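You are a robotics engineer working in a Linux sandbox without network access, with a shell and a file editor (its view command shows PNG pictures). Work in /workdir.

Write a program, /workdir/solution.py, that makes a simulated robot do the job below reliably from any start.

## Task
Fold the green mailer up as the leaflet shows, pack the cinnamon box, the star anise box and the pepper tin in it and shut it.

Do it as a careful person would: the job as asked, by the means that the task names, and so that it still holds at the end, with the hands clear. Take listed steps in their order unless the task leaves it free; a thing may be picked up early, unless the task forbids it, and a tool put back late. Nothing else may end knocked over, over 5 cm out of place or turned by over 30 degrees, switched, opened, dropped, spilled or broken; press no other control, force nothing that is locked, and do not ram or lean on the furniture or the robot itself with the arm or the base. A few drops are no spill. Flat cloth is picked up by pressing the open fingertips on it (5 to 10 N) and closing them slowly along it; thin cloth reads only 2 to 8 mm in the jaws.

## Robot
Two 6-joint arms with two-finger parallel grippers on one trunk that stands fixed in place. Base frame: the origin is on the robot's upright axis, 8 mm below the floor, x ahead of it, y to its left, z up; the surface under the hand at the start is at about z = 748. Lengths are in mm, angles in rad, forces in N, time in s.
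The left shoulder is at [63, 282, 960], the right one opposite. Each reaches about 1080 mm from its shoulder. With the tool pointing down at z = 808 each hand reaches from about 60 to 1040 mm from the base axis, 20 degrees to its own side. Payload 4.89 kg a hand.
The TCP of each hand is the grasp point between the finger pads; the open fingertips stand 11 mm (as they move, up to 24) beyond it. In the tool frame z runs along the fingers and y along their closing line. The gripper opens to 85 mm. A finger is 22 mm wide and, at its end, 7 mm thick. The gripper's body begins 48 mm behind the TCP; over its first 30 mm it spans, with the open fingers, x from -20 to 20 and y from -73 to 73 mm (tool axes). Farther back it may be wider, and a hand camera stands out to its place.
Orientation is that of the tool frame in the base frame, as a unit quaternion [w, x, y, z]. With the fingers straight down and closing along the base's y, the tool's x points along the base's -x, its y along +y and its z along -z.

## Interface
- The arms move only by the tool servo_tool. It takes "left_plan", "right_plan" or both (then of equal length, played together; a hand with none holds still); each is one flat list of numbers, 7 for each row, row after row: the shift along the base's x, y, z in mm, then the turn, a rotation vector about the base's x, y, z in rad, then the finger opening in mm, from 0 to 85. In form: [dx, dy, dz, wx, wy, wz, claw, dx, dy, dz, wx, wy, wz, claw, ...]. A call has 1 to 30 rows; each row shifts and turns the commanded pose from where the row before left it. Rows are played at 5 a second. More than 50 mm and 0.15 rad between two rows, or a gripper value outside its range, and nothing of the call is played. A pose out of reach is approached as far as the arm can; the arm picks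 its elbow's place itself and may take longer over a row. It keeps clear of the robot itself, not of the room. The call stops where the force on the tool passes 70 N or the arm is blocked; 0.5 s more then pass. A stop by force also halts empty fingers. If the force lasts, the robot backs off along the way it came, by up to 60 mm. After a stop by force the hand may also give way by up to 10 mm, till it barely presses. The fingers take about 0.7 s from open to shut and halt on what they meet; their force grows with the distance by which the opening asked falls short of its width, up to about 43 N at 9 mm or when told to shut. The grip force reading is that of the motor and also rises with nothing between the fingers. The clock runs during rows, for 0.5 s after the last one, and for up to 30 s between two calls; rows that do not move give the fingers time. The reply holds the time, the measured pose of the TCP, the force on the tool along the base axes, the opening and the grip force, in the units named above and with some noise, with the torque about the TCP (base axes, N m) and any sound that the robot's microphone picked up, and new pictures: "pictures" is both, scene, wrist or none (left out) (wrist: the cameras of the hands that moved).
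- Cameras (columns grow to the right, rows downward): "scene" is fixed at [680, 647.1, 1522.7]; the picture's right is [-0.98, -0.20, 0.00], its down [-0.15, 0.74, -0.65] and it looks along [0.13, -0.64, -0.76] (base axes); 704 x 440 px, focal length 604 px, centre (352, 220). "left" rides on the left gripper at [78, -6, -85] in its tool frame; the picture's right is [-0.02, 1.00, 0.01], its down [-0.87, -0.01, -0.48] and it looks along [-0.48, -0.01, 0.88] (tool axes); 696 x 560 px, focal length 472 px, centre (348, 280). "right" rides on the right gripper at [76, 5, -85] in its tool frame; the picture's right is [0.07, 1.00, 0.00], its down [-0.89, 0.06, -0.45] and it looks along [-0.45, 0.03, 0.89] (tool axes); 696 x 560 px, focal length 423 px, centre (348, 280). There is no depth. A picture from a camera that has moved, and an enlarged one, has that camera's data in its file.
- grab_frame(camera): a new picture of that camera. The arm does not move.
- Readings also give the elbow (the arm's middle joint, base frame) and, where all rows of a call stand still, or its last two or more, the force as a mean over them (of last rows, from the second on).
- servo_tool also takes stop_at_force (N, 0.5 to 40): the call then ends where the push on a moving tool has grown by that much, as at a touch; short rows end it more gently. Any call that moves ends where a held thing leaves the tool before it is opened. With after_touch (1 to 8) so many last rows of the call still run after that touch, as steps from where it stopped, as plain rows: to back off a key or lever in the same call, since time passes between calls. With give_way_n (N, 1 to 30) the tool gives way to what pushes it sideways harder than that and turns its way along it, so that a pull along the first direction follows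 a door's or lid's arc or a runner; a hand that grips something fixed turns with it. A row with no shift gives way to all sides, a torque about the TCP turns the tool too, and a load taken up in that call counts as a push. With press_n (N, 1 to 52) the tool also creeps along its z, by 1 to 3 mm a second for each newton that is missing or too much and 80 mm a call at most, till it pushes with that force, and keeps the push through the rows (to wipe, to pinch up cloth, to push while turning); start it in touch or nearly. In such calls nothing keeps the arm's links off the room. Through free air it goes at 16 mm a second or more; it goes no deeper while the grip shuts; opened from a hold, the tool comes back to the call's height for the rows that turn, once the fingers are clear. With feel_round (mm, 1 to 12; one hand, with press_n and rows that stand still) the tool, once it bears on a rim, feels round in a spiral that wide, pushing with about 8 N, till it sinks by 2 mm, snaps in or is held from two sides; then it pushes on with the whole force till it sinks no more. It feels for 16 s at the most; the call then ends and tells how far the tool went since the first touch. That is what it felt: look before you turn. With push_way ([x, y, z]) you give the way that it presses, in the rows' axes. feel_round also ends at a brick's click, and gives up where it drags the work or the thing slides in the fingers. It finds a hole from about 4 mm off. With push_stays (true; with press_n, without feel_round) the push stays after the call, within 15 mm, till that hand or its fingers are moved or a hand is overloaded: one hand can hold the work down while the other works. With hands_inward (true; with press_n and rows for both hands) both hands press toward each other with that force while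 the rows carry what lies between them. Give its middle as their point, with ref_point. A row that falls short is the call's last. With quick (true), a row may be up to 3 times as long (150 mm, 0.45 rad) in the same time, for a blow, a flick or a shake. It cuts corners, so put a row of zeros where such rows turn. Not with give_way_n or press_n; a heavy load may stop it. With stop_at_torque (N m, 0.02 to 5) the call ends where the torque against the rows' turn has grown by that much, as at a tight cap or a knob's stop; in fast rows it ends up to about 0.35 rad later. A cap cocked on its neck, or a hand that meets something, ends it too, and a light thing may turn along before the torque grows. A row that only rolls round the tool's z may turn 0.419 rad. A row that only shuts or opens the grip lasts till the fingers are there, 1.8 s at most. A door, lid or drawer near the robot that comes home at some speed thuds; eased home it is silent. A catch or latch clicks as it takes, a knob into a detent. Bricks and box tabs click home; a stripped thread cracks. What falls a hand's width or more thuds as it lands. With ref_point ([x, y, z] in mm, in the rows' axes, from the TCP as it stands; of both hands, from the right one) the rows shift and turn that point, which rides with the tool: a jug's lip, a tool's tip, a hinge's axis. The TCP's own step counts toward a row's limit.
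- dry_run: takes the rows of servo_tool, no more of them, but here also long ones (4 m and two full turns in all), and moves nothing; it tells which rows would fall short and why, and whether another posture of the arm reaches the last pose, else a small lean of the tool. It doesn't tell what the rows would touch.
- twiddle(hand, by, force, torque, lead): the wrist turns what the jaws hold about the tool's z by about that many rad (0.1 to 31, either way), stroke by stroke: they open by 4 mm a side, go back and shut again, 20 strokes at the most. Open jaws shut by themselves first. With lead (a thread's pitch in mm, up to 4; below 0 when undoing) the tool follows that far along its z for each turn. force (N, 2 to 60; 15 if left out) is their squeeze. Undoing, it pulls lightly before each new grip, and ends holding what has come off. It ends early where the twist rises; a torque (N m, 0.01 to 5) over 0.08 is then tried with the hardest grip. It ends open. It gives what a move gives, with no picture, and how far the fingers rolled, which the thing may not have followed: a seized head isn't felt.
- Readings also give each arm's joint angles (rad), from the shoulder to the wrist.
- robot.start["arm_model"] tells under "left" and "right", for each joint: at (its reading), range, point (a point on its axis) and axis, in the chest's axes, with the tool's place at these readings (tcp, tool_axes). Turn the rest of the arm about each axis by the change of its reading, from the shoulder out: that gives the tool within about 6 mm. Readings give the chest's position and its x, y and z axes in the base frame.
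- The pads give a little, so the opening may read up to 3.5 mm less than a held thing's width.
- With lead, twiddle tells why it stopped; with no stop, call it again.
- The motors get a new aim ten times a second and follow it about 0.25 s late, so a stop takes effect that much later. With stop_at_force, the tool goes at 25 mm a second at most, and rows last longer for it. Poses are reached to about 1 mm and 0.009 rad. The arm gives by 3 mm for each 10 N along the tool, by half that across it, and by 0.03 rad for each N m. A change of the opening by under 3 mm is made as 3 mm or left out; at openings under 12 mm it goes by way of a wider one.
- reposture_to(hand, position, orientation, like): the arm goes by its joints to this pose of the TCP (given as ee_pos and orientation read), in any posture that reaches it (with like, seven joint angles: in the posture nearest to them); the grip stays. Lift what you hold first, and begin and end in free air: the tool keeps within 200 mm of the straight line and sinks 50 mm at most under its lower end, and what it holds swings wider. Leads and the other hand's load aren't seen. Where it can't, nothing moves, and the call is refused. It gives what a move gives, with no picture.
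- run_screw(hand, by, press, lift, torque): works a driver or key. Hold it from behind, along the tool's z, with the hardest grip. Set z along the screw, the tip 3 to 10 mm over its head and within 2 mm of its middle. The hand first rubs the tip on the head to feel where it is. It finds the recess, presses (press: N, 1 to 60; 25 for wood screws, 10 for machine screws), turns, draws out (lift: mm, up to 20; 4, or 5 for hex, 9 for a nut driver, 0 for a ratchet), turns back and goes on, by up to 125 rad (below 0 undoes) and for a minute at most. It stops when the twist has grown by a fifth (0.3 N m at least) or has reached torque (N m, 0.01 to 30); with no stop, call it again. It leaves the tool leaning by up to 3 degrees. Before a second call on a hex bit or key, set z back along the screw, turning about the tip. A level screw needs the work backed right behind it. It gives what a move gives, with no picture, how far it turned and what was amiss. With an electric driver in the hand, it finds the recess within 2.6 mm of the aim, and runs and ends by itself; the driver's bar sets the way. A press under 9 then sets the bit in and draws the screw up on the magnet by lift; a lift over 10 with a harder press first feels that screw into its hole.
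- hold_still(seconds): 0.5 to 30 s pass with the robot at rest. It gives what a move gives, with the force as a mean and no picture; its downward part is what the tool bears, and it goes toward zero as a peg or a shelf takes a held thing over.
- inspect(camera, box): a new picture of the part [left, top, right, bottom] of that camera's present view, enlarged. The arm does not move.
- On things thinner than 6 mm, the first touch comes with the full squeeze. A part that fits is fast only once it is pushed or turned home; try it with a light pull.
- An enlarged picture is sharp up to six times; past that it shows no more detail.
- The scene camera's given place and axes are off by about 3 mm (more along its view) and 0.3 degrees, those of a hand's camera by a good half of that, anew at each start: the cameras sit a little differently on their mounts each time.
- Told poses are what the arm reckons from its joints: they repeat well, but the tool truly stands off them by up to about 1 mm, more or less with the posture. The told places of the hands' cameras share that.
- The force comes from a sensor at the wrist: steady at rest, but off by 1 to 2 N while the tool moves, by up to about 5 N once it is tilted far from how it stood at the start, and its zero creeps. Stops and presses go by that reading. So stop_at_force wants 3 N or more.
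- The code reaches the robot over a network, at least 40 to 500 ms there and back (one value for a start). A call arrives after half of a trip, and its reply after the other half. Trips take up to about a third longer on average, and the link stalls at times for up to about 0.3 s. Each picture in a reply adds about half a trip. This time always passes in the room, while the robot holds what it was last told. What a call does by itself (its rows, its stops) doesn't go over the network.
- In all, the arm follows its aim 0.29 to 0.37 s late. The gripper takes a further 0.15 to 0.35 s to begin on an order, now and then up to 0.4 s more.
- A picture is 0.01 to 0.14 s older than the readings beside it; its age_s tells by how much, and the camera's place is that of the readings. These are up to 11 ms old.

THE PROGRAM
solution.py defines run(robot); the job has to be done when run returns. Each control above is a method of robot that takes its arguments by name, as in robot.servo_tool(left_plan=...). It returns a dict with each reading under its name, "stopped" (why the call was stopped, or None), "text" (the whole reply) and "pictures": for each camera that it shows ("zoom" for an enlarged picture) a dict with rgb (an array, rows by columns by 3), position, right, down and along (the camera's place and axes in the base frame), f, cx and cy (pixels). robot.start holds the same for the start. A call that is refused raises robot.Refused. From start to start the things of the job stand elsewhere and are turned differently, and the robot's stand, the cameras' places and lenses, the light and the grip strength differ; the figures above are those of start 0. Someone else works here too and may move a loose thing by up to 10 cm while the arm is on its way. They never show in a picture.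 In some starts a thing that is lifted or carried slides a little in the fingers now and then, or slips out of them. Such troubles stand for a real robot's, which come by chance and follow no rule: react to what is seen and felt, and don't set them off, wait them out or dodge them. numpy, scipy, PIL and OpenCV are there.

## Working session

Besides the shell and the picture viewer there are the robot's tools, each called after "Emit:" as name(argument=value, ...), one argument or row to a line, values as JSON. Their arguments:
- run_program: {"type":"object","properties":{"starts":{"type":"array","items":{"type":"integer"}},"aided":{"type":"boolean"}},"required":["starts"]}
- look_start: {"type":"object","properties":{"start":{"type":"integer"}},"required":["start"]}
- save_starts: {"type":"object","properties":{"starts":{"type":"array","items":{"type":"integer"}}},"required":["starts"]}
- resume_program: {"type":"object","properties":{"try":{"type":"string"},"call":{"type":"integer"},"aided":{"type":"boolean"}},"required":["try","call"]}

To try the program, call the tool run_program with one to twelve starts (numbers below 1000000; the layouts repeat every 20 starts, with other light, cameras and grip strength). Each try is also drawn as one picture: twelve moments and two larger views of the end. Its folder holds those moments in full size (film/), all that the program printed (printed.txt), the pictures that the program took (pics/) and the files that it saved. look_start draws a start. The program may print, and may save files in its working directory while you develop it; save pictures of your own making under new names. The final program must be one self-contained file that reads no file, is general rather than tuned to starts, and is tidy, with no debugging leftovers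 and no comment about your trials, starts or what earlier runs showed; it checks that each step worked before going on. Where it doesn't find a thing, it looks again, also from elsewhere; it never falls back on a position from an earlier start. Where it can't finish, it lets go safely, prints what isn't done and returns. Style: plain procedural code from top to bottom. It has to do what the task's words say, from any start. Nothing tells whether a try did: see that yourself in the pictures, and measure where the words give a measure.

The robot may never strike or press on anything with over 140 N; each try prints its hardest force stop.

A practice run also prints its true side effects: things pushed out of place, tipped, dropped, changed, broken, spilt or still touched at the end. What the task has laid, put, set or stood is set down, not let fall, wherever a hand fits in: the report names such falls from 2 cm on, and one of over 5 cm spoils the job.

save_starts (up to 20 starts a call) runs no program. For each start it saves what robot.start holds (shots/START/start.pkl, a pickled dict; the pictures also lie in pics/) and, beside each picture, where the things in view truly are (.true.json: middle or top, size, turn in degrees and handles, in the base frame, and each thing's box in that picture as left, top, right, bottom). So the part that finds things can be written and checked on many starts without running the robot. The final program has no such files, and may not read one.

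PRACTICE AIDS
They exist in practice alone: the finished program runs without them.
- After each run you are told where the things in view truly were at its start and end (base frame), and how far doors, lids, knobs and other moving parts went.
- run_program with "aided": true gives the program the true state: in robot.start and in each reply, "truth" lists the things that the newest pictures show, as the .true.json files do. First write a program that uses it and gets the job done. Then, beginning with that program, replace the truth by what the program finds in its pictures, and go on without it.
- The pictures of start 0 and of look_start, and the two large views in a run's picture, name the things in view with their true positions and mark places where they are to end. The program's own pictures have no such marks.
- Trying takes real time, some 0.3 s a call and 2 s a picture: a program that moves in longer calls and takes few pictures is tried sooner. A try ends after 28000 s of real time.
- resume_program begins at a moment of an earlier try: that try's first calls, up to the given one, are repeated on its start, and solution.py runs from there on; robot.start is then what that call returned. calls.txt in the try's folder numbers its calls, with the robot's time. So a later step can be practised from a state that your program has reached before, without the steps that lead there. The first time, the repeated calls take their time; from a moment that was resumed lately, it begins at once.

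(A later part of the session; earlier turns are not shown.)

```bash
cd /workdir && cat src/f_fold.py src/g_run.py
```

```text
# ---------------------------------------------------------------- folding

def prise_front_wall(attempt):
    """Lays the blank square and lifts its front wall far enough for a finger to get under it."""
    a, b, H = sizes()
    holder, finger = tool(-1, 40, 0, 0), tool(1, 0, 0, -90)
    slide_to_site()
    move({-1: at([15, 10, 70], holder), 1: at([25, -b - H - 17, 70], finger)})
    press({-1: (20, 10, holder, 0)}, 50)
    prise(1, np.array([25, -b, 1.5]), -Y, H, finger, 34 + 3 * attempt, 60)


def at_front_wall(y, z, opening=0):
    return at([35, y - box['b'], z], tool(1, 15, 0, 0), opening)


def scoop_front_wall():
    """Gets a finger under the half raised front wall, stands the wall up and pinches it."""
    H = box['H']
    move({1: at_front_wall(15 - H, H + 30, 60)})
    move({1: [at_front_wall(y, z, 60) for y, z in ((20 - H, 12), (35 - H, 14), (0, H - 27))]}, step=10)
    move({1: at_front_wall(0, H - 27)}, wait=4)


def release_front_wall():
    """Follows the front wall as it springs back, so that it doesn't push the mailer away."""
    H = box['H']
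    move({1: [at_front_wall(-opening / 2, H - 27, opening) for opening in (12, 24, 36, 48, 60)]}, step=6, wait=1)
    move({1: at_front_wall(-30, H + 30, 60)}, step=20)


def crease_back_wall(attempt):
    """Holds the back wall down and swings the base up by the front wall, so that the lid comes off the table."""
    a, b, H = sizes()
    holder = tool(-1, 40, 5, 0)

    def swung(angles, drawn=0):
        return [at_front_wall(2 * b * (1 - c) - drawn, H - 27 + 2 * b * n) for c, n in map(cs, angles)]

    move({-1: at([-45, b + H - 18, 25], holder)})
    press({-1: (-45, b + H - 18, holder, 0)}, 40)
    scoop_front_wall()
    move({1: swung(range(10, 61, 10))}, step=10)
    call('hold_still', seconds=4 + 5 * attempt)
    move({1: swung([50, 40, 32])}, step=10)
    move({-1: shifted(-1, 30 * Z)}, step=10)
    move({-1: [at([-70, b + H - 18, 140], holder), at([-110, 0, 160], holder)]})
    move({1: swung([32, 20, 10], 30) + swung([0])}, step=12)
    release_front_wall()


def under_wing(s, angle, aside=0):
    """The pose in which a finger pushes the lid, and with it the back wall, by a wing."""
    a, b, H = sizes()
    return behind(np.array([s * (a + H - 43 + aside), b, 1.5]), Y, Z, angle, H + 62, tool(s, 50, 0, -90))


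def raise_lid(attempt):
    """Holds the base down and pushes the lid up by a wing."""
    holder = tool(-1, 30, -5, -90)
    move({-1: at([-60, 0, 110], holder), 1: [at([box['a'] + 80, 0, 110], tool(1, 50, 0, -90)), under_wing(1, 15, 40)]})
    press({-1: (-55, 0, holder, 0)}, 35)
    move({1: [under_wing(1, angle) for angle in range(15, 91, 15)]}, step=12)
    call('hold_still', seconds=5)
    move({1: [under_wing(1, angle) for angle in (75, 60, 40)] + [under_wing(1, 40, 50)]}, step=20)


def make_room(attempt):
    """With the lid up, a mailer that lies too near the robot for the hands can go nearer to the leaflet."""
    if not attempt:
        site['x'] += outward()
    if away_from(site):
        holder = tool(-1, 40, 0, 0)
        move({-1: at([-box['a'] - 30, 0, 100], holder)})
        press({-1: (-box['a'] - 30, 0, holder, 0)}, 30)
        scoop_front_wall()
        rise([-1], 60)
        box.update(site)
        move({1: at_front_wall(0, box['H'] - 26)}, step=8)
        release_front_wall()


def hold_left_side():
    a, b, H = sizes()
    holder = tool(-1, 30, 0, 0)
    move({-1: at([-a - H - 25, 0, 100], holder, 66)})
    press({-1: (-a - H - 25, 0, holder, 66)}, 45)


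def stand_back_wall(attempt):
    """Card springs back by almost half, so the wall is bent far over and held there."""
    a, b, H = sizes()

    def over(angles):
        return [behind(np.array([30, b, 1.5]), Y, Z, angle, H - 10, tool(1, 25, 0, -90)) for angle in angles]

    hold_left_side()
    move({1: [at([a + 80, 0, 110], tool(1, 50, 0, -90)), under_wing(1, 32, 45), under_wing(1, 32)]})
    move({1: [under_wing(1, angle) for angle in range(40, 131, 15)] + over([137, 148, 156])}, step=12, wait=2)
    call('hold_still', seconds=15 + 5 * attempt)
    move({1: over([145, 130, 115]) + [under_wing(1, 100), under_wing(1, 85), under_wing(1, 80, 50)]}, step=20)


def stand_front_wall(attempt):
    """Like the back wall, the front wall is bent far over so that it stays upright."""
    a, b, H = sizes()

    def before(angle, radius=H - 14):
        return behind(np.array([-35, -b, 1.5]), -Y, Z, angle, radius, tool(1, 20, -15, -90))

    hold_left_side()
    move({1: [before(50, H + 60), before(25, H + 20)]})
    move({1: [before(35, H - 4)] + [before(angle) for angle in range(45, 151, 15)]}, step=7, wait=2)
    call('hold_still', seconds=15 + 5 * attempt)
    move({1: [before(angle) for angle in range(150, 74, -15)] + [before(70, H + 30)]}, step=12)


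def hold_front_wall(s, middle=False, goal=site):
    """Pinches the front wall upright, brings the mailer back to its site and presses it on the table."""
    a, b, H = sizes()
    axes, x, z = (tool(s, 20, 0, 0), 0, H - 25) if middle else (tool(s, 42, 0, 0), s * (a - 56), H - 15)
    approach = ([x, -b - 30, H + 40], [x, -b - 2, H + 20], [x, -b - 2, z])
    move({s: [at(tips, axes, 30 if middle else 50) for tips in approach]}, step=30, wait=1)
    move({s: at([x, -b, z], axes)}, wait=4)
    if reading(s, 'gripper_width') < 1.5:
        raise RuntimeError('the front wall is not between the fingers')
    if away_from(goal):
        box.update(goal)
        move({s: at([x, -b, z + 1], axes)}, step=6)
    holds[s] = fingertips(s)[2]
    move({s: at([x, -b, z - (6 if middle else 9)], axes)}, step=2, wait=1)


def let_go(s):
    """Lets go of the front wall."""
    holds.clear()
    move({s: shifted(s, 8 * Z)}, step=4)
    move({s: opened(s, 30)}, wait=3)
    move({s: [shifted(s, 30 * Z), shifted(s, [0, -30, 35])]}, step=20)


def fold_ear(attempt, s, end):
    """Sweeps an ear of the back wall (end 1) or the front wall (end -1) round, flat against its wall."""
    a, b, H = sizes()

    def sweep(angle, radius=b - 20, height=0):
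        if end > 0:
            axes = tool(s, np.interp(angle, [80, 140], [60, 15]), np.interp(angle, [30, 90], [0, -27]), -90)
            height += np.interp(angle, [50, 110, 160], [11, 24, 7])
        else:
            axes = tool(s, 15, np.interp(angle, [100, 150], [0, 8]), -90)
            height += 15
        hinge = np.array([s * (a - 3.6), end * b, height + extent(axes, -Z)])
        return behind(hinge, s * X, -end * Y, angle, radius, axes)

    move({s: [sweep(10 * end, b + 45, 60), sweep(-15, b + 40, 10), sweep(-50, b + 25), sweep(-52)]})
    move({s: [sweep(angle) for angle in (*range(-30, 151, 20), 165, 179 + 5 * end)]}, step=8, wait=5 + 10 * attempt)
    move({s: [sweep(angle) for angle in (150, 125, 100, 75)] + [sweep(70, height=H + 10)]}, step=15)


def fold_ears(attempt, s):
    hold_front_wall(-s)
    for end, ear in ((1, 'back ear'), (-1, 'front ear')):
        if box[f'{SIDES[s]} {ear}'] < 80 or end < 0:
            fold_ear(attempt, s, end)
    let_go(-s)


def prise_side(attempt, s):
    """Lifts a side's inner wall far enough for the fingers to pinch it."""
    a, b, H = sizes()
    finger = tool(s, 0, 0, 0)
    hold_front_wall(-s)
    move({s: at([s * (a + 2 * H + 22), -25, H + 10], finger)})
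    prise(s, np.array([s * (a + H + 7.3), -25, 1.5]), s * X, H - 2.1, finger, 22 + 2 * attempt, 58)
    let_go(-s)


def raise_side(attempt, s):
    """Pinches the inner wall and swings the outer wall up by it."""
    a, b, H = sizes()

    def on_inner(wall, bend, radius, opening):
        """The fingers round the inner wall, which is bent by one angle while the outer wall stands at another."""
        tips = s * a * X + 1.5 * Z + H * toward(s, wall) + 7.3 * toward(s, wall + 8) + radius * toward(s, wall + bend)
        return at(np.maximum(tips, [-np.inf, 0, 19]), tool(s, min(90 - wall - bend, 45), -10, -90), opening)

    start, bent = np.clip([box[f'{SIDES[s]} {wall} wall'] for wall in ('outer', 'inner')], [0, 20], [42, 55])
    hold_front_wall(-s)
    move({s: [on_inner(start, 60 - start, H + 70, 30), on_inner(start, bent, H + 25, 30)]})
    move({s: [on_inner(start, bent, H - 16, 30), on_inner(start, 45 - start / 4, H - 24, 30)]}, step=6)
    move({s: on_inner(start, 45 - start / 4, H - 24, 0)}, wait=4)
    move({s: [on_inner(wall, 45 - wall / 4, H - 24, 0) for wall in np.linspace(start, 80, 9)[1:]]}, step=8, wait=10)
    move({s: [on_inner(wall, 27, H - 24, 0) for wall in (70, 60, 50, 42)]}, step=12)
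    move({s: opened(s, 30)}, wait=3)
    move({s: on_inner(42, 27, H + 25, 30)}, step=20)
    let_go(-s)


def roll_side(attempt, s):
    """Stands a side wall up, rolls its inner wall over the ears and squeezes it till its tab clicks home.
    The back wall is first set just short of upright, so that neither its ear nor the wing is in the way."""
    a, b, H = sizes()
    out, upright = s * X, tool(s, 0, -16, -90)

    def inner(wall, angle, radius, opening):
        """A finger behind the inner wall, which points at an angle while the outer wall stands at another."""
        axes, way = upright, toward(s, angle + 90)
        inward = -axes[:, 1] * np.sign(axes[:, 1] @ out)
        tips = a * out + 1.5 * Z + H * toward(s, wall) + 7.3 * toward(s, min(0.4 * wall + 0.6 * angle, 180))
        tips += radius * toward(s, angle) - inward * opening / 2
        tips -= way * (1.5 + max(0, 6.5 * inward @ way, (12.5 * inward - 7 * axes[:, 2]) @ way))
        tips[2] = max(tips[2], 2 + extent(axes, -Z))
        return at(tips, axes, opening)

    def outer(angle, radius):
        return behind(a * out + 1.5 * Z, out, Z, angle, radius, tool(s, np.clip(90 - angle, 0, 40), -16, -90))

    def at_rim(x, z, opening=0):
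        return at([s * (a + x), 0, H + z], upright, opening)

    hold_front_wall(-s)
    move({s: [at([s * (a + 80), 0, 110], tool(s, 50, 0, -90)), under_wing(s, 58, 45), under_wing(s, 58)]})
    box['back wall'] = 89
    move({s: [under_wing(s, angle) for angle in (70, 82, 89)]}, step=12, wait=3)
    move({s: [under_wing(s, 80), under_wing(s, 78, 45)]}, step=12)
    move({s: [outer(35, 2 * H + 30), outer(18, 2 * H), outer(22, H + 15)]}, step=25)
    move({s: [outer(angle, H) for angle in (30, 45, 60, 75)] + [outer(90, H + 8)]}, step=8, wait=1)
    box.update(on_side(s, wall_top=50))
    move({s: [at_rim(2.5, 15), at_rim(-6.5, 9), at_rim(-8.5, 2.5), at_rim(-7.5, -6)]}, step=4, wait=5)
    move({s: [at_rim(-7, 5), at_rim(10, 16), at_rim(48, 18), inner(40, 105, 24, 60)]}, step=12, wait=2)
    move({s: [inner(*place, 60) for place in ((48, 125, 24), (70, 152, 26), (90, 175, 30), (90, 200, 34))]},
         step=7, wait=1)
    move({s: [inner(90, angle, 34, 34 * cs(angle - 180)[0] + 10.3 + play)
              for angle, play in ((205, 10), (210, 3), (220, 1), (230, 1))]}, step=4)
    clicks = link['clicks']
    move({s: [inner(90, 240, 35, 28.5), at_rim(-11.5, -38, 26), at_rim(-10.5, 12 - H, 24)]}, step=5)
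    for opening in (19, 14, 10.5, 5):
        if link['clicks'] == clicks:
            move({s: at_rim(1.5 - max(opening, 10.3) / 2, 12 - H, opening)}, wait=7)
    if link['clicks'] == clicks:
        move({s: [shifted(s, -18 * Z), shifted(s, -2 * Z)]}, step=2)
    move({s: opened(s, 30)}, wait=4)
    rise([s], H + 25)
    move({s: at_rim(-4, 10)}, step=5, wait=2)
    move({s: at_rim(-4, -4 if link['clicks'] > clicks else -9)}, step=2, wait=3)
    rise([s], H + 25)
    let_go(-s)
    box.update({'front wall': 90, 'back wall': 90}, **on_side(s, wall_top=90, inner_wall=90, back_ear=90, front_ear=90))


def fold_wing(attempt, s):
    """Sweeps a wing round with one finger, then squeezes it against the lid."""
    a, b, H = sizes()
    axes = tool(s, 65, 0, 0)
    front_finger = FINGERTIPS[FINGERTIPS[:, 1] * axes[1, 1] < 0]

    def sweep(angle, radius=H - 22):
        c, n = cs(angle)
        way = -c * Y - n * s * X
        tips = np.array([s * (a - 11), b + (H - 4) / 2, H + 54]) + radius * (c * s * X - n * Y)
        reach = max((front_finger @ (way @ axes)).max(), 11 * abs(axes[:, 0] @ way))
        return at(tips - way * (1.5 + reach), axes, H - 4)

    def squeeze(x, y, opening):
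        return at([s * (a - x), b - y, H + 54], axes, opening)

    hold_front_wall(-s, middle=True)
    move({s: [sweep(0, H + 23), sweep(-25, H + 23), sweep(-30)]})
    move({s: [sweep(angle) for angle in (-10, 15, 40, 65, 90, 110)] + [squeeze(36, 12, 36)]}, step=7)
    move({s: [squeeze(40, 5, 18), squeeze(40, 2, 0)]}, step=3, wait=2 + 5 * attempt)
    move({s: [squeeze(36, 12, 36), sweep(100), sweep(60), sweep(30, H + 23)]}, step=9)
    let_go(-s)


def fold_wings(attempt):
    """Folds each wing that would land on the rim."""
    for s, wing in WINGS.items():
        if box[wing] <= 86:
            fold_wing(attempt, s)
            box[wing] = 100
            look(wing)


def flap_frame(opening, fold):
    """The tuck flap's hinge and axes (Z along it, Y outward) with the lid open and the flap folded so far."""
    a, b, H = sizes()
    c, n = cs(opening)
    return np.array([0, b - (2 * b - 3.5) * c, H + 1.5 + (2 * b - 3.5) * n]), rot(X, 90 - opening + fold)


def fold_flap(attempt):
    """Pinches the tuck flap and folds it while the lid leans back, which keeps the wrist off the table."""
    a, b, H = sizes()
    pinch = tool(1, 45, 0, 0)

    def holding_flap(opening, fold, jaws=0, away=0):
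        hinge, axes = flap_frame(opening, fold)
        return at(hinge + axes @ ([a - 52, 0, H - 34] - away * pinch[:, 2]), axes @ pinch, jaws)

    bent = np.clip(box['tuck flap'], 0, 55)
    hold_front_wall(-1)
    move({1: [at([a + 90, 0, H + 2 * b + 60], pinch, 50), holding_flap(90, bent, 50, 70), holding_flap(90, bent, 50)]},
         step=25, wait=1)
    move({1: holding_flap(90, bent)}, wait=4)
    move({1: [holding_flap(*angles) for angles in np.linspace([90, bent], [130, 100], 6)[1:]]}, step=8, wait=3)
    call('hold_still', seconds=8)
    move({1: [holding_flap(110, 65), holding_flap(85, 55)]}, step=10, wait=1)
    move({1: holding_flap(85, 55, 40)}, wait=3)
    move({1: holding_flap(85, 55, 40, 60)}, step=15)
    let_go(-1)


def shut_lid(attempt):
    """One hand backs the mailer; the other straddles lid and flap, tucks the flap in and presses the lid home.
    If the lid has stayed up at a first try, the wings and the mailer's place are put right before the next."""
    a, b, H = sizes()
    upright, backing = tool(1, 0, 0, 0), tool(-1, 45, 22, -45)

    def on_flap(opening, fold, radius):
        hinge, axes = flap_frame(opening, fold)
        return hinge + axes @ [0, 1.5, radius]

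    def leading(opening, fold, radius=30):
        return at(on_flap(opening, fold, radius) + 29 * Y, upright, 58)

    def straddling(opening, fold, radius):
        front, rear = on_flap(opening, fold, radius), on_flap(opening, 0, -36)
        _, run, climb = rear - front
        return at((front + rear) / 2, tool(1, 0, -np.degrees(np.arctan2(climb, run)), 0), np.hypot(run, climb))

    if attempt and box['lid'] < 20:
        look(*WINGS.values())
        fold_wings(attempt)
        hold_front_wall(-1)
        let_go(-1)
        look()
    y = b + 1.5 + extent(backing, -Y)
    move({1: [at([a + 40, 40, 2 * H + 2 * b + 25], upright, 58), leading(90, 10, 50), leading(92, 40)],
          -1: at([-a - 90, y + 25, H], backing)})
    unloaded = force(1)[2]
    move({1: [leading(92, 60, 28), leading(80, 75), leading(68, 82), leading(50, 85)]}, step=6)
    move({-1: [at([5, y + 25, H - 15], backing), at([5, y - 3.5, H - 15], backing)]}, step=20)
    tucked = np.degrees(np.arcsin((H - 25) / (2 * b - 3.5)))
    way = [straddling(opening, fold, H - below) for opening, fold, below in
           ((44, 100, 26), (38, 118, 24), (31, 122, 24), (24, 115, 28), (tucked, tucked + 93, 32))]
    for pose in way + [at(on_flap(opening, 0, -36) - 21 * Y, upright, 42) for opening in (13, 6, 0, -4)]:
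        if force(1)[2] < unloaded + 22:
            move({1: pose}, step=4, wait=3)
    call('hold_still', seconds=3)
    if fingertips(1)[2] > H + 5:
        move({1: opened(1, 85)}, wait=4)
        raise RuntimeError('the lid did not go down to the rim')
    move({1: shifted(1, 60 * Z), -1: shifted(-1, 25 * Y)}, step=8)
    move({1: shifted(1, [80, 0, 40]), -1: shifted(-1, [-60, 0, 100])})


# ---------------------------------------------------------------- the job

def prepare(attempt):
    """Finds everything and clears the spices out of the way."""
    survey()
    look()
    for name in LOOKS:
        if not find_spice(name, table['pictures']) and not seek(name):
            raise RuntimeError(f'the {name} was not found')
    table['points'] = np.vstack([face for thing in (box, *spices.values()) for face in thing['faces'](thing)])
    choose_site()
    for name in sorted(LOOKS, key=lambda name: -abs(spices[name]['y'])):
        put_aside(name)


def steps():
    """Each step's title, the hinge angles that it is to leave, its action and that action's arguments."""
    return [
        ('find the mailer and the spices', {}, prepare),
        ('lift the front wall', {'front wall': 30}, prise_front_wall),
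        ('crease the back wall', {'back wall': 28, 'front wall': 47}, crease_back_wall),
        ('raise the lid', {'back wall': 48}, raise_lid),
        ('make room for the hands', {}, make_room),
        ('stand the back up', {'back wall': 90, 'left back ear': -25, 'right back ear': -25}, stand_back_wall),
        ('stand the front up', {'front wall': 83, 'left front ear': -15, 'right front ear': -15}, stand_front_wall),
        *[(f'fold the {SIDES[s]} ears in', {'back wall': 70, **on_side(s, back_ear=90, front_ear=84)}, fold_ears, s)
          for s in (1, -1)],
        *[step for s in (-1, 1) for step in (
            (f'lift the {SIDES[s]} side', on_side(s, inner_wall=25), prise_side, s),
            (f'raise the {SIDES[s]} side', on_side(s, outer_wall=44, inner_wall=24), raise_side, s),
            (f'roll and lock the {SIDES[s]} side', on_side(s, outer_wall=90), roll_side, s))],
        *[(f'pack the {name}', {}, pack, name) for name in (ANISE, TIN, CINNAMON)],
        ('fold the right wing', {WINGS[1]: 100}, fold_wing, 1),
        ('fold the tuck flap', {'tuck flap': 52}, fold_flap),
        ('fold both wings in', dict.fromkeys(WINGS.values(), 100), fold_wings),
        ('shut the lid', {'lid': 90, 'tuck flap': 90}, shut_lid)]


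def achieve(title, angles, action, *arguments):
    """Tries a step till the mailer looks as it should."""
    for attempt in range(3):
        try:
            action(attempt, *arguments)
            finished = True
        except (RuntimeError, link['robot'].Refused) as trouble:
            print(f'Trouble in trying to {title}: {trouble}')
            withdraw()
            finished = False
        box.update(angles)
        look(*angles)
        if finished and all(box[hinge] > angle - 14 for hinge, angle in angles.items() if angle > 0):
            return
    raise RuntimeError(f'the tries to {title} failed')


def run(robot):
    link.update(robot=robot, reply=robot.start, clicks=0)
    aim.update({s: measured(s) for s in SIDES})
    remaining = steps()
    try:
        while remaining:
            achieve(*remaining[0])
            remaining.pop(0)
    except (RuntimeError, robot.Refused) as trouble:
        print(f'Stopped, since {trouble}. Not done:', ', '.join(step[0] for step in remaining))
        withdraw()
```

```bash
cd /workdir && cat src/c_vision.py src/d_place.py
```

```text
# ---------------------------------------------------------------- seeing

def pictures_of(reply):
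    """The reply's pictures, with colour measures that are taken relative to the table's colour.
    Glare washes yellow out, so what is very bright next to yellow counts as yellow."""
    result = []
    for camera, picture in reply['pictures'].items():
        log = np.log(cv2.GaussianBlur(picture['rgb'].astype(np.float32), (0, 0), 0.7) + 6)
        tint, bright = log[..., 1:2] - log[..., ::2], log.mean(2)
        plain = (bright > 4.1) & (abs(tint - [-0.06, 0.12]) < [0.2, 0.3]).all(2)
        if not plain.any():
            continue
        green, warm = np.moveaxis(tint - np.median(tint[plain], 0), 2, 0)
        bright = bright - np.median(bright[plain])
        card = (green > 0.17) & (warm > -0.05)
        hidden = (bright < -0.8) & (abs(green) < 0.17)
        votes = np.where(card, 1, np.where(hidden, 0, -1)).astype(np.float32)
        cuts = cv2.morphologyEx(np.clip(green, 0, 0.3), cv2.MORPH_BLACKHAT, np.ones((9, 9)))
        yellow = np.clip(warm, 0, 0.7) * (green < 0.04) * (warm > -1.5 * green - 0.1)
        vivid = cv2.erode(np.uint8((yellow > 0.42) & (bright > -0.6)), np.ones((3, 3)))
        glare = np.clip(2 * (bright - 0.25), 0, 0.6) * cv2.dilate(vivid, np.ones((121, 121)))
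        result.append(dict(
            picture, camera=camera, axes=np.column_stack([picture['right'], picture['down'], picture['along']]),
            cuts=3 * cv2.GaussianBlur(cuts, (0, 0), 1.5), hidden=hidden.astype(np.float32),
            bright=np.clip(bright, -0.5, 1) - 2 * np.clip(green - 0.15, 0, 0.3),
            green=np.clip(green, 0, 0.4), red=np.clip(-green, 0, 0.7) * (warm < 0.1 - 1.2 * green),
            yellow=np.maximum(yellow, glare * (green < 0.04)),
            votes=cv2.resize(votes, None, fx=0.25, fy=0.25, interpolation=cv2.INTER_AREA)))
    return result


def camera_of(picture):
    """The camera's place and axes, corrected by its mounting error."""
    error = np.array([box.get((picture['camera'], k), 0.0) for k in range(6)])
    return picture['position'] + picture['axes'] @ error[:3], picture['axes'] @ rot(error[3:], 1)


def project(picture, points):
    position, axes = camera_of(picture)
    seen = (points - position) @ axes
    return picture['f'] * seen[..., :2] / np.maximum(seen[..., 2:], 20) + [picture['cx'] - 0.5, picture['cy'] - 0.5]


def on_plane(picture, pixels, z):
    position, axes = camera_of(picture)
    rays = np.c_[(pixels + 0.5 - [picture['cx'], picture['cy']]) / picture['f'], np.ones(len(pixels))] @ axes.T
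    return position + rays * ((z - position[2]) / np.minimum(rays[:, 2:], -0.01))


def sample(image, pixels, outside=0.0):
    return cv2.remap(image, pixels.astype(np.float32), None, cv2.INTER_LINEAR, borderValue=outside)


def silhouette(outlines, shape):
    mask = np.zeros(shape, np.uint8)
    for outline in outlines:
        cv2.fillPoly(mask, [np.int32(np.round(outline * 16))], 1, shift=4)
    return mask


def agreement(mailer, pictures):
    """Green pixels less other pixels under the mailer's silhouette."""
    faces = mailer_faces(mailer)
    corners, ends = np.vstack(faces), np.cumsum([len(face) for face in faces])[:-1]
    return sum((silhouette(np.split((project(p, corners) - 1.5) / 4, ends), p['votes'].shape) * p['votes']).sum()
               for p in pictures)


def cut_edges(mailer, pictures):
    """How much of the panels' outlines lies on the thin brown lines that cut card shows."""
    score = 0
    for picture in pictures:
        outlines = [np.int32(np.round(project(picture, face) * 16)) for face in mailer_faces(mailer)]
        drawn = cv2.polylines(np.zeros(picture['cuts'].shape, np.uint8), outlines, True, 1, shift=4)
        score += picture['cuts'][drawn > 0].sum()
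    return score


def match(mailer, pictures, steps):
    """Roughly fits the named numbers of the mailer, in ever smaller steps, to the green areas."""
    best = agreement(mailer, pictures)
    for scale in (1, 0.5, 0.25, 0.1):
        before = None
        while best != before:
            before = best
            for name, step in steps.items():
                for sign in (1, -1):
                    trial = {**mailer, name: mailer[name] + sign * scale * step}
                    score = agreement(trial, pictures)
                    if score > best + 2:
                        best, mailer = score, trial
    return mailer


def find_edges(thing, picture, search):
    """Seeks colour edges across the thing's silhouette. Gives, for points of the silhouette, their
    make-up from the corners, their offset, the normal, the distance to the edge and if one is there."""
    faces = thing['faces'](thing)
    corners, first, outlines, blends, offsets, normals = np.vstack(faces), 0, [], [], [], []
    for face in faces:
        offset = unit(np.cross(face, np.roll(face, -1, 0)).sum(0)) * thing['thickness'] / 2
        offset *= np.sign(offset @ (picture['position'] - face[0]))
        outline = project(picture, face + offset)
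        outlines.append(outline)
        sense = np.sign(cv2.contourArea(np.float32(outline), True))
        for i, step in enumerate(np.roll(outline, -1, 0) - outline):
            count = min(int(np.linalg.norm(step) / 6 + 0.7), 60)
            for share in (np.arange(count) + 0.5) / max(count, 1):
                blend = np.zeros(len(corners))
                blend[[first + i, first + (i + 1) % len(face)]] = 1 - share, share
                blends.append(blend)
                offsets.append(offset)
                normals.append(sense * unit([step[1], -step[0]]))
        first += len(face)
    blends, offsets = np.reshape(blends, (-1, len(corners))), np.reshape(offsets, (-1, 3))
    normals = np.reshape(normals, (-1, 2))
    if not len(normals):
        return blends, offsets, normals, np.zeros(0), np.zeros(0, bool)
    reach_out = np.arange(-search - 2, search + 2.1, 0.5)
    lines = project(picture, blends @ corners + offsets)[:, None] + reach_out[:, None] * normals[:, None]
    covered = sample(silhouette(outlines, picture['hidden'].shape), lines[:, reach_out >= 3]).any(1)
    keep = ~covered & (sample(picture['hidden'], lines[:, [0, -1]], 1.0).max(1) < 0.5)
    profiles = sample(picture[thing['colour']], lines)[keep]
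    fall = np.maximum(profiles[:, :-4] - profiles[:, 4:], 0)
    middles = reach_out[2:-2]
    peak = middles[(fall * (1 - 0.3 * abs(middles) / search)).argmax(1)]
    near = fall * (abs(middles - peak[:, None]) <= 2) + 1e-9
    return blends[keep], offsets[keep], normals[keep], near @ middles / near.sum(1), fall.max(1) > 0.07


def fit(thing, pictures, spreads, searches=(12, 8, 5, 4, 4)):
    """Fits the named numbers of a thing, each known beforehand to within its spread, to the edges
    in the pictures. Gives the share of the visible silhouette that lies on an edge."""
    names, spread = list(spreads), np.array(list(spreads.values()), float)
    gone, share = np.zeros(len(names)), 0
    for search in searches:
        edges = [find_edges(thing, picture, search) for picture in pictures]

        def positions():
            corners = np.vstack(thing['faces'](thing))
            return np.concatenate([(project(picture, blends @ corners + offsets) * normals).sum(1)
                                   for picture, (blends, offsets, normals, _, _) in zip(pictures, edges)])

        if sum(edge[4].sum() for edge in edges) < 10:
            return 0
        miss, found = (np.concatenate([edge[k] for edge in edges]) for k in (3, 4))
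        present, slopes = positions(), []
        for name, step in zip(names, spread / 100):
            thing[name] += step
            slopes.append((positions() - present) * 100)
            thing[name] -= step
        slopes = np.array(slopes)
        weighted = slopes * found / (1 + (3 * miss / search) ** 2) ** 2 / 4
        change = np.linalg.solve(weighted @ slopes.T + np.eye(len(names)), weighted @ miss - gone)
        gone += change
        for name, step in zip(names, change * spread):
            thing[name] += step
        share = np.mean(found & (abs(miss - change @ slopes) < 2.5))
    return share


def find_blank(pictures):
    """Finds the flat blank wherever it lies and however it is turned; gives how well it fits."""
    box.update(dict.fromkeys([*HINGES, *MOUNTING], 0.0), z=742, a=88, b=53, H=57,
               thickness=3, colour='green', faces=mailer_faces)
    guesses = [match({**box, 'x': x, 'y': 0, 'yaw': yaw}, pictures, {'x': 50, 'y': 50, 'yaw': 15})
               for x in (430, 680) for yaw in range(-180, 180, 45)]
    box.update(max(guesses, key=lambda guess: agreement(guess, pictures)))
    box.update(match(box, pictures, {'x': 10, 'y': 10, 'yaw': 4, 'a': 6, 'b': 3, 'H': 3}))
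    return fit(box, pictures, {**BLANK, 'z': 10}, (20, 14, 10, 7, 5, 4))


def recognise(pictures, doubtful, beyond=14):
    """Fits the mailer anew, near its last place or wherever it has been pushed; gives how well it fits.
    The doubtful hinges may stand anywhere up to so far beyond their expected angles."""
    guesses = [dict(box), dict(match(box, pictures, {'x': 40, 'y': 40, 'yaw': 12}))]
    for guess in guesses:
        fit(guess, pictures, {'x': 15, 'y': 15, 'yaw': 8}, (12, 6))
        for name in doubtful:
            trials = [{**guess, name: angle} for angle in np.arange(-40, box[name] + beyond, 4)]
            guess.update(max(trials, key=lambda trial: agreement(trial, pictures) + cut_edges(trial, pictures)
                             - abs(trial[name] - box[name]) / 2))
    spreads = {'x': 15, 'y': 15, 'yaw': 8, **{name: 4 if name in doubtful else 2 for name in HINGES}}
    shares = [fit(guess, pictures, spreads) for guess in guesses]
    if max(shares) > 0.5:
        box.update(guesses[np.argmax(shares)])
    return max(shares)


def carton_guesses(name, picture):
    """Places and turns of patches that have about a carton's colour and size."""
    colour, length, width = LOOKS[name]
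    for level in (0.4, 0.2):
        mask = cv2.morphologyEx(np.uint8(picture[colour] > level), cv2.MORPH_OPEN, np.ones((3, 3)))
        mask = cv2.morphologyEx(mask, cv2.MORPH_CLOSE, np.ones((7, 7)))
        for contour in cv2.findContours(mask, cv2.RETR_EXTERNAL, cv2.CHAIN_APPROX_SIMPLE)[0]:
            outline = np.float32(on_plane(picture, contour[:, 0], box['z'] + 12)[:, :2])
            (x, y), sides, yaw = cv2.minAreaRect(outline)
            if 0.5 < cv2.contourArea(outline) / (length * width) < 2.5 and max(sides) < length + 40:
                yield x, y, yaw
                yield x, y, yaw + 90


def tin_guesses(picture):
    """Places of discs that are brighter than what lies round them on all sides."""
    grid = np.stack(np.meshgrid(np.arange(100, 1150, 2), np.arange(-650, 650, 2), box['z'] + 18), -1)[:, :, 0]
    flat = sample(picture['bright'], project(picture, grid))
    disc = cv2.morphologyEx(flat, cv2.MORPH_CLOSE, np.ones((3, 3)))
    ways = np.transpose(cs(np.arange(0, 360, 22.5)))
    rims = [np.roll(disc, np.int32(np.round(8 * way)), (0, 1)) - np.roll(flat, np.int32(np.round(14 * way)), (0, 1))
            for way in ways]
    score = cv2.GaussianBlur(np.sort(rims, 0)[1], (0, 0), 1)
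    for _ in range(2):
        row, column = np.unravel_index(score.argmax(), score.shape)
        if score[row, column] > 0.09:
            yield grid[row, column, 0], grid[row, column, 1], 0
        cv2.circle(score, (int(column), int(row)), 15, 0, -1)


def find_spice(name, pictures):
    """Finds a spice on the table and notes it in spices; tells whether it was found."""
    colour, length, width = LOOKS[name]
    spreads = {'x': 15, 'y': 15, 'width': 3, 'height': 1}
    if name != TIN:
        spreads.update(yaw=15, length=4)
    best = 0.55
    for picture in pictures:
        for x, y, yaw in tin_guesses(picture) if name == TIN else carton_guesses(name, picture):
            if not (100 < x < 1150 and abs(y) < 650):
                continue
            spice = dict(x=x, y=y, z=box['z'], yaw=yaw, length=length, width=width, height=18, thickness=0,
                         colour=colour, faces=tin_faces if name == TIN else carton_faces)
            score = fit(spice, pictures, spreads, (10, 7, 5, 4))
            score -= 3 * ((spice['length'] / length - 1) ** 2 + (spice['width'] / width - 1) ** 2)
            outline = cv2.convexHull(np.float32(project(picture, np.vstack(spice['faces'](spice)))))
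            score *= min(6 * find_edges(spice, picture, 4)[4].sum() / cv2.arcLength(outline, True), 1)
            if score > best:
                handy = 45 * hand_for(frame(spice)[0])
                best, spices[name] = score, {**spice, 'yaw': handy + wrap(spice['yaw'] - handy, 180)}
    return best > 0.55


# ---------------------------------------------------------------- finding and placing the blank

def survey():
    """Measures the blank, and the cameras' mounting errors, from several sides."""
    pictures = pictures_of(link['reply'])
    for elsewhere, distance in ((480, 460), (650, 500), (560, 430), (420, 480)):
        middle = to_base(35 * Y, box) if find_blank(pictures) > 0.4 else np.array([elsewhere, 0, 742])
        middle = np.clip(middle, [430, -120, 725], [760, 120, 760])
        move({s: viewing(s, middle - s * 200 * Y, distance) for s in SIDES}, wait=2)
        pictures = snapshots(SIDES)
        if find_blank(pictures) < 0.5:
            continue
        for camera in (-20, 40):
            move({s: viewing(s, middle - s * 20 * Y, 420, camera, 8, -camera / 3) for s in SIDES}, wait=2)
            pictures += snapshots(SIDES)
        if fit(box, pictures, {**BLANK, 'z': 10}) > 0.65:
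            box['z'] += feel_card()
            fit(box, pictures, BLANK)
            table['pictures'] = pictures
            return
    raise RuntimeError('the mailer was not found')


def feel_card():
    """Touches the flat card with both hands; gives how much higher it lies than was thought."""
    square = rot(Z, -90 - box['yaw'])
    move({s: [at(square @ [85 * s, 0, z] + 5 * Y, square @ tool(s, 12, 0, -90)) for z in (170, 25)] for s in SIDES},
         wait=1)
    heights = []
    for s in SIDES:
        if move({s: shifted(s, -35 * Z)}, step=2, stop_at_force=6):
            raise RuntimeError('the card was not felt')
        heights.append(fingertips(s)[2] - extent(aim[s][1], -Z) - 3)
    rise(SIDES, 120)
    return np.mean(heights)


def look(*doubtful, sides=tuple(SIDES)):
    """Finds anew where the mailer stands and how its hinges stand, above all the doubtful ones."""
    rise(sides, box['H'] + 25)
    pictures = []
    for out, back, distance in ((12, 2, 390), (5, 8, 490), (20, 15, 450)):
        middle = to_base([0, 10, 40], box)
        move({s: viewing(s, middle - s * 40 * Y, distance, -45, out, back) for s in sides}, wait=2)
        pictures = snapshots(sides) + pictures
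        if recognise(pictures, doubtful) > 0.5:
            return
    if recognise(pictures, HINGES, 70) < 0.5:
        raise RuntimeError('the mailer was not recognised')


def table_margin(points):
    """How far points lie behind any front edge that the table can have, given where things lay on it."""
    normals = np.array(cs(np.arange(-24, 25, 6)))
    return (points[:, :2] @ normals - (table['points'][:, :2] @ normals).min(0)).min(1)


def reach_back(place):
    """How far the blank reaches toward the leaflet, whichever way that may be turned."""
    return (np.vstack(mailer_faces({**box, **place}))[:, :2] @ [[1, 1, 1], [-0.45, 0, 0.45]]).max(0)


def choose_site():
    """The blank is to lie square to the robot, on the table and no nearer to the leaflet than it is."""
    a, b, H = sizes()
    site.update(x=0, y=np.clip(to_base(35 * Y, box)[1], -20, 20), z=box['z'], yaw=-90)
    room = reach_back(box) - reach_back(site)
    site['x'] = min(room[1], np.clip(room.min(), 460, 700))
    borne = to_base([[a, -b, 0], [-a, -b, 0], [-a - H - 25, -30, 0]], site)
    site['x'] += max(0, 5 - table_margin(borne).min())


def away_from(goal):
    return abs(wrap(goal['yaw'] - box['yaw'])) > 4 or np.hypot(goal['x'] - box['x'], goal['y'] - box['y']) > 12


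def course(turn):
    """The blank's places on its way to the site; it reaches no farther back than at the two ends."""
    limit, places = np.maximum(reach_back(box), reach_back(site)), []
    for x, y, angle in np.linspace([box['x'], box['y'], 0], [site['x'], site['y'], turn], 2 + int(abs(turn) / 5))[1:]:
        places.append({**box, 'x': x, 'y': y, 'yaw': box['yaw'] + angle})
        places[-1]['x'] -= max(0, *(reach_back(places[-1]) - limit))
    return places


def slide_to_site():
    """Slides and turns the flat blank with a hand in each notch between ear and wing. Where it starts
    with its lid toward the robot, the hands change notches half way. They lean to reach a far notch."""
    a, b, H = sizes()

    def in_notch(s, out, z, place=box):
        tips = {side: [side * facing * (a + 21 + out), b + H + 11 + out / 4, z] for side in SIDES}
        ways = {side: from_shoulder(side, to_base(tips[side], place)) @ frame(place)[1] for side in SIDES}
        leans = {side: np.clip((890 - np.linalg.norm(way)) / 4.2, -30, 0) * unit(way) for side, way in ways.items()}
        axes = tool(1, leans[1][0] + leans[-1][0], leans[s][1], -90 * facing)
        return at(tips[s] + extent(axes, -Z) * Z, axes, 0, place)

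    for _ in range(8):
        if not away_from(site):
            return
        turn = wrap(site['yaw'] - box['yaw'])
        facing = 1 if abs(turn) < 97 else -1
        stations = [place for place in course(turn) if facing > 0 or abs(wrap(place['yaw'] + 90)) > 82]
        move({s: [in_notch(s, 12, 60), in_notch(s, 12, 12)] for s in SIDES}, wait=2)
        low = {s: 12.8 + extent(aim[s][1], -Z) - fingertips(s)[2] for s in SIDES}
        move({s: [in_notch(s, 12, low[s]), in_notch(s, 0, low[s])] for s in SIDES}, step=3)
        move({s: [in_notch(s, 0, low[s], place) for place in stations] for s in SIDES}, step=10, stop_at_force=20)
        between = measured(facing)[0] - measured(-facing)[0]
        box['yaw'] = np.degrees(np.arctan2(between[1], between[0]))
        box['x'], box['y'], _ = measured(-facing)[0] + between / 2 - frame(box)[1][:, 1] * (b + H + 11)
        move({s: shifted(s, [6 * s * facing, 0, 2]) for s in SIDES})
        look()
    raise RuntimeError('the mailer would not slide into place')
```

```bash
cd /workdir && cat dev/build.py dev/hook.py dev/probe.py; cat dev/lg.sh dev/odd.sh dev/last.sh; sed -n 60,140p runs/078_start254/calls.txt | cut -c1-200
```

```text
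"""build.py [final] | [last=<title part>] [from=<run>.<start>:<title part>] [try=k] [tries=n] [add=file]"""
import sys,glob
A=dict(a.split('=') if '=' in a else (a,1) for a in sys.argv[1:])
src=''.join(open(f).read() for f in sorted(glob.glob('/workdir/src/*.py')))
if 'final' not in A:
    res=None
    if 'from' in A:
        n,t=A['from'].split(':'); n,st=n.split('.'); d='/workdir/runs/%03d_start%s'%(int(n),st)
        res=[e for e in map(eval,open(d+'/states.txt')) if t in e[0]][int(A.get('try',0))]; print('resume',d.split('/')[-1],'call',res[2])
    if 'add' in A: src+=open(A['add']).read()
    src+=open('/workdir/dev/hook.py').read()+'_RESUME = %r\n_LAST = %r\n_TRIES = %s\n_TABLE = %r\n'%(res,A.get('last'),A.get('tries',9),res and d+'/table.pkl')
open('/workdir/solution.py','w').write(src); compile(src,'s','exec')


# ======== development add-on
import pickle as _pk, sys as _sys, traceback as _tb
np.set_printoptions(precision=1, suppress=True, linewidth=200)
def _log(*a):
    with open('log.txt', 'a') as f: print(*a, file=f)
_T = {}; _seen = {}; _n = [0]; _ab = lambda n: ''.join(w[0] for w in n.split()); _f = lambda v: ' '.join('%.0f' % x for x in v)
def _note(r):
    for t in r.get('truth', []):
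        o = _T.get(t['name'])
        if o and 'now' not in t and 'inside' not in t['name'] and 'left_ee_pos' in r and t['name'] in LOOKS:
            s = min(SIDES.values(), key=lambda s: np.linalg.norm(np.subtract(r[s + '_ee_pos'], t['centre'])))
            d = np.subtract(t['centre'], r[s + '_ee_pos']) @ Rotation.from_quat(np.roll(r[s + '_orientation'], -1)).as_matrix()
            if np.linalg.norm(np.subtract(t['centre'], o['centre'])) > 4:
                _log('  MOVED' if np.linalg.norm(d) > 110 else '. held', _n[0], t['name'][:4], _f(o['centre']), '>', _f(t['centre']), 'rel', _f(d), 'tilt', t['tilt'])
    _T.update({t['name'].replace('green mailer ', ''): t for t in r.get('truth', [])})
_call = call
def call(control, **k):
    r = _call(control, **k); _note(r); _n[0] += 1
    fr = _sys._getframe(1)
    while fr.f_code.co_name in ('move', 'rise', 'carry'): fr = fr.f_back
    now = {_ab(n): t['now'] for n, t in sorted(_T.items()) if 'now' in t}
    ch = {a: v for a, v in now.items() if abs(v - _seen.get(a, 0)) > 1.5}; _seen.update(ch); m = _T.get('green mailer')
    o = '. %d %s:%d t=%.0f ' % (_n[0], fr.f_code.co_name, fr.f_lineno - fr.f_code.co_firstlineno, r['time'])
    o += ' '.join('%s[%s] w%.1f F[%s]' % (SIDES[s][0].upper(), _f(fingertips(s)), measured(s)[2], _f(force(s))) for s in SIDES if f'{SIDES[s]}_plan' in k or np.linalg.norm(force(s)) > 8)
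    o += ' ' + ' '.join('%s=%.0f' % kv for kv in ch.items())
    if m: o += ' box %s %.0f%s' % (_f(from_base(np.array(m['centre']), box)[:2]), wrap(m['yaw'] - box['yaw']), ' tilt %d' % m['tilt'] if m['tilt'] else '')
    _log(o)
    odd = [l[:170] for l in r['text'].split('\n') if not re.match('time|left_|right_|chest|left joints|right joints|stop|hardest', l)]
    if odd: _log('  !', _n[0], fr.f_code.co_name, odd)
    if r['stopped']: _log('. !' if 'stop_at_force' in k or 'left the tool' in r['stopped'] and fr.f_code.co_name not in ('pick', 'lay_in', 'put_aside') else '  !', _n[0], fr.f_code.co_name, r['stopped'][:110])
    return r
def snapshots(sides):
    out = []
    for s in sides:
        r = link['robot'].grab_frame(camera=SIDES[s]); _note(r); _n[0] += 1; out += pictures_of(r)
        _pk.dump(dict(box=_plain(box), spices={n: _plain(v) for n, v in spices.items()}, T=_T, pose=measured(s), by=_sys._getframe(1).f_code.co_name), open('snap%03d.pkl' % _n[0], 'wb'))
    return out
_plain = lambda d: {k: v if isinstance(v, str) else float(v) for k, v in d.items() if k != 'faces'}
def _errs():
    m = _T.get('green mailer')
    if not m: return 'at %s ' % _f([box['x'], box['y'], box['yaw']])
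    e = [*from_base(np.array(m['centre']), box)[:2], wrap(m['yaw'] - box['yaw'])]
    return ' err %s ' % _f(e) * int(np.abs(e).max() > 1.5) + ' '.join('%s %.0f/%.0f' % (_ab(n), box[n], _T[n]['now']) for n in HINGES if n in _T and abs(box[n] - _T[n]['now']) > 12)
_cur = {}
def _wrap(title, step):
    def inner(attempt, *a):
        if attempt >= _TRIES: raise SystemExit
        open('states.txt', 'a').write(repr((title, attempt, _n[0], _plain(box), {n: _plain(v) for n, v in spices.items()}, _plain(site))) + '\n')
        _cur.update(n=_n[0], before=dict(_seen), name=step.__name__, a=a, attempt=attempt)
        try: step(attempt, *a)
        except Exception as e:
            _log('  EXC', repr(e)[:110], *['%s:%d' % (f.name, f.lineno) for f in _tb.extract_tb(e.__traceback__)][1:]); raise
    return inner
_look = look
def look(*d, **k):
    try: _look(*d, **k)
    finally:
        if _sys._getframe(1).f_code.co_name == 'achieve':
            a = _cur['a']; m = _T.get('green mailer')
            ch = ' '.join('%s=%.0f' % (k, v) for k, v in _seen.items() if abs(v - _cur['before'].get(k, 0)) > 4) if _T else ' '.join('%s~%.0f' % (_ab(k), box[k]) for k in d)
            o = '%s%s%s @%d ' % (_cur['name'], ''.join(' %s' % str(x)[:4] for x in a), ' AGAIN' * _cur['attempt'], _cur['n']) + ch + ' |' + _errs()
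            if _cur['name'] == 'prepare':
                _pk.dump(dict(points=table.get('points'), pictures=[{k: p[k] for k in ('rgb', 'hidden', 'camera', 'position', 'axes', 'f', 'cx', 'cy')} for p in table.get('pictures', [])[:2]]), open('table.pkl', 'wb'))
                o += ' site %s abH %s' % (_f([site.get('x', 0), site.get('y', 0)]), np.array(sizes()))
                Hs = [np.linalg.norm(np.subtract(_T[n]['pivot'], m['centre'])) for n in ('left wall top', 'right wall top') if n in _T]
                if m: o += ' off %s' % np.array([*np.array(sizes()) - [*np.array(m['size'][:2]) / 2, np.mean(Hs) - m['size'][0] / 2], box['z'] - m['foot_top_z'][0]])
            if _cur['name'] == 'pack' and a[0] in _T:
                t = _T[a[0]]; o += ' lies %s yaw %.0f tilt %d aim %s' % (_f(np.subtract(t['centre'], m['centre']) @ rot(Z, m['yaw'])), wrap(t['yaw'] - m['yaw'] - 90, 180) * (a[0] != TIN), t['tilt'], _f(berth(a[0])[:2]))
            _log(o)
_run = run; _steps = steps
def steps():
    S = _steps()
    if _RESUME: del S[:[e[0] for e in S].index(_RESUME[0])]
    if _LAST: del S[[_LAST in e[0] for e in S].index(True) + 1:]
    return [(t, g, _wrap(t, f), *a) for t, g, f, *a in S]
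def run(robot):
    _note(robot.start)
    if _RESUME:
        title, _, _n[0], b, sp, st = _RESUME; box.update(b, faces=mailer_faces); site.update(st)
        import os
        if os.path.exists(_TABLE): table.update(_pk.load(open(_TABLE, 'rb')))
        spices.update({n: dict(v, faces=tin_faces if n == TIN else carton_faces) for n, v in sp.items()})
    try: _run(robot)
    except SystemExit: pass
    except Exception: _log('  CRASH', _tb.format_exc()[-600:])
    _log('end t=%.0f' % link['reply']['time'])
def run(robot):
    r=robot.grab_frame(camera='scene'); s=robot.start
    ab=lambda n:''.join(w[0] for w in n.replace('green mailer ','').split())
    print([round(v) for v in s.get('left_ee_pos',[])],[round(v) for v in s.get('right_ee_pos',[])],s.get('left_gripper_width'),s.get('left_ft_force'),s.get('right_ft_force'))
    print([(t['centre'],t['yaw']) for t in r['truth'] if t['name']=='green mailer'],' '.join('%s=%.0f'%(ab(t['name']),t['now']) for t in r['truth'] if 'now' in t))
# lg.sh run.start from to
d=/workdir/runs/$(printf %03d ${1%.*})_start${1#*.}; awk -v a=$2 -v b=$3 '$1=="." && $2+0>=a && $2+0<=b' $d/log.txt | sed 's/^\. //; s/ t=[0-9]*//; s/-0\b/0/g; s/\.0 F/ F/g; s/  */ /g' | cut -c1-${4:-150}
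# only the unusual lines of the last n runs
cd /workdir; for d in $(ls -d runs/*|tail -${1:-1}); do echo "== ${d#runs/} $(tail -1 $d/log.txt)"; grep -v '^\. ' $d/log.txt | grep -v "heard: click" | grep 'AGAIN\|^  ' | sed 's/; the commanded.*//; s/, approached as far as the arm can//' | cut -c1-160; done
cd /workdir; for d in $(ls -d runs/*|tail -${1:-1}); do echo "== $d"; grep -v '^\. ' $d/log.txt | sed "s/^  ! \([0-9]*\) [a-z_]* \['heard: click'\]/click\1/; s/ *|$//; s/_front_wall/F/; s/_back_wall/B/; s/ yaw -\?0//; s/ tilt 0//" | cut -c1-170 | tr '\n' ';' | sed 's/;  /\n  /g'; echo; done
60 134.4 s servo_tool
61 136.5 s servo_tool
62 139.4 s servo_tool
63 142.1 s servo_tool
64 144.2 s servo_tool
65 145.8 s servo_tool
66 148.9 s servo_tool
67 152.3 s servo_tool
68 154.4 s servo_tool
69 156.5 s servo_tool
70 158.4 s servo_tool
71 163.1 s servo_tool
72 165.3 s servo_tool
73 168.5 s servo_tool
74 171.4 s servo_tool
75 171.8 s grab_frame
76 172.4 s grab_frame
77 175.8 s servo_tool
78 177.4 s servo_tool
79 180.2 s servo_tool
80 182.7 s servo_tool
81 184.5 s servo_tool
82 187.7 s servo_tool
83 191.5 s servo_tool
84 193.6 s servo_tool
85 197.1 s servo_tool
86 202.0 s hold_still
87 204.3 s servo_tool
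88 206.1 s servo_tool
89 208.4 s servo_tool
90 211.5 s servo_tool
91 215.7 s servo_tool
92 217.3 s servo_tool
93 218.6 s servo_tool
94 221.4 s servo_tool
95 221.8 s grab_frame
96 222.4 s grab_frame
97 225.7 s servo_tool
98 227.4 s servo_tool
99 230.3 s servo_tool
100 233.0 s servo_tool
101 234.8 s servo_tool
102 237.1 s servo_tool
103 242.5 s servo_tool
104 244.6 s servo_tool
105 248.0 s servo_tool
106 257.9 s hold_still
107 260.2 s servo_tool
108 262.0 s servo_tool
109 264.3 s servo_tool
110 267.4 s servo_tool
111 271.5 s servo_tool
112 273.2 s servo_tool
113 274.4 s servo_tool
114 277.4 s servo_tool
115 277.8 s grab_frame
116 278.5 s grab_frame
117 281.9 s servo_tool
118 283.6 s servo_tool
119 286.4 s servo_tool
120 289.1 s servo_tool
121 291.0 s servo_tool
122 293.2 s servo_tool
123 297.1 s servo_tool
124 299.2 s servo_tool
125 302.6 s servo_tool
126 317.5 s hold_still
127 319.8 s servo_tool
128 321.7 s servo_tool
129 324.0 s servo_tool
130 327.0 s servo_tool
131 330.3 s servo_tool
132 331.9 s servo_tool
133 333.2 s servo_tool
134 336.1 s servo_tool
135 336.6 s grab_frame
136 337.2 s grab_frame
```

```bash
cd /workdir && python3 dev/build.py "last=lift the left"
```

```text
(no output)
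```

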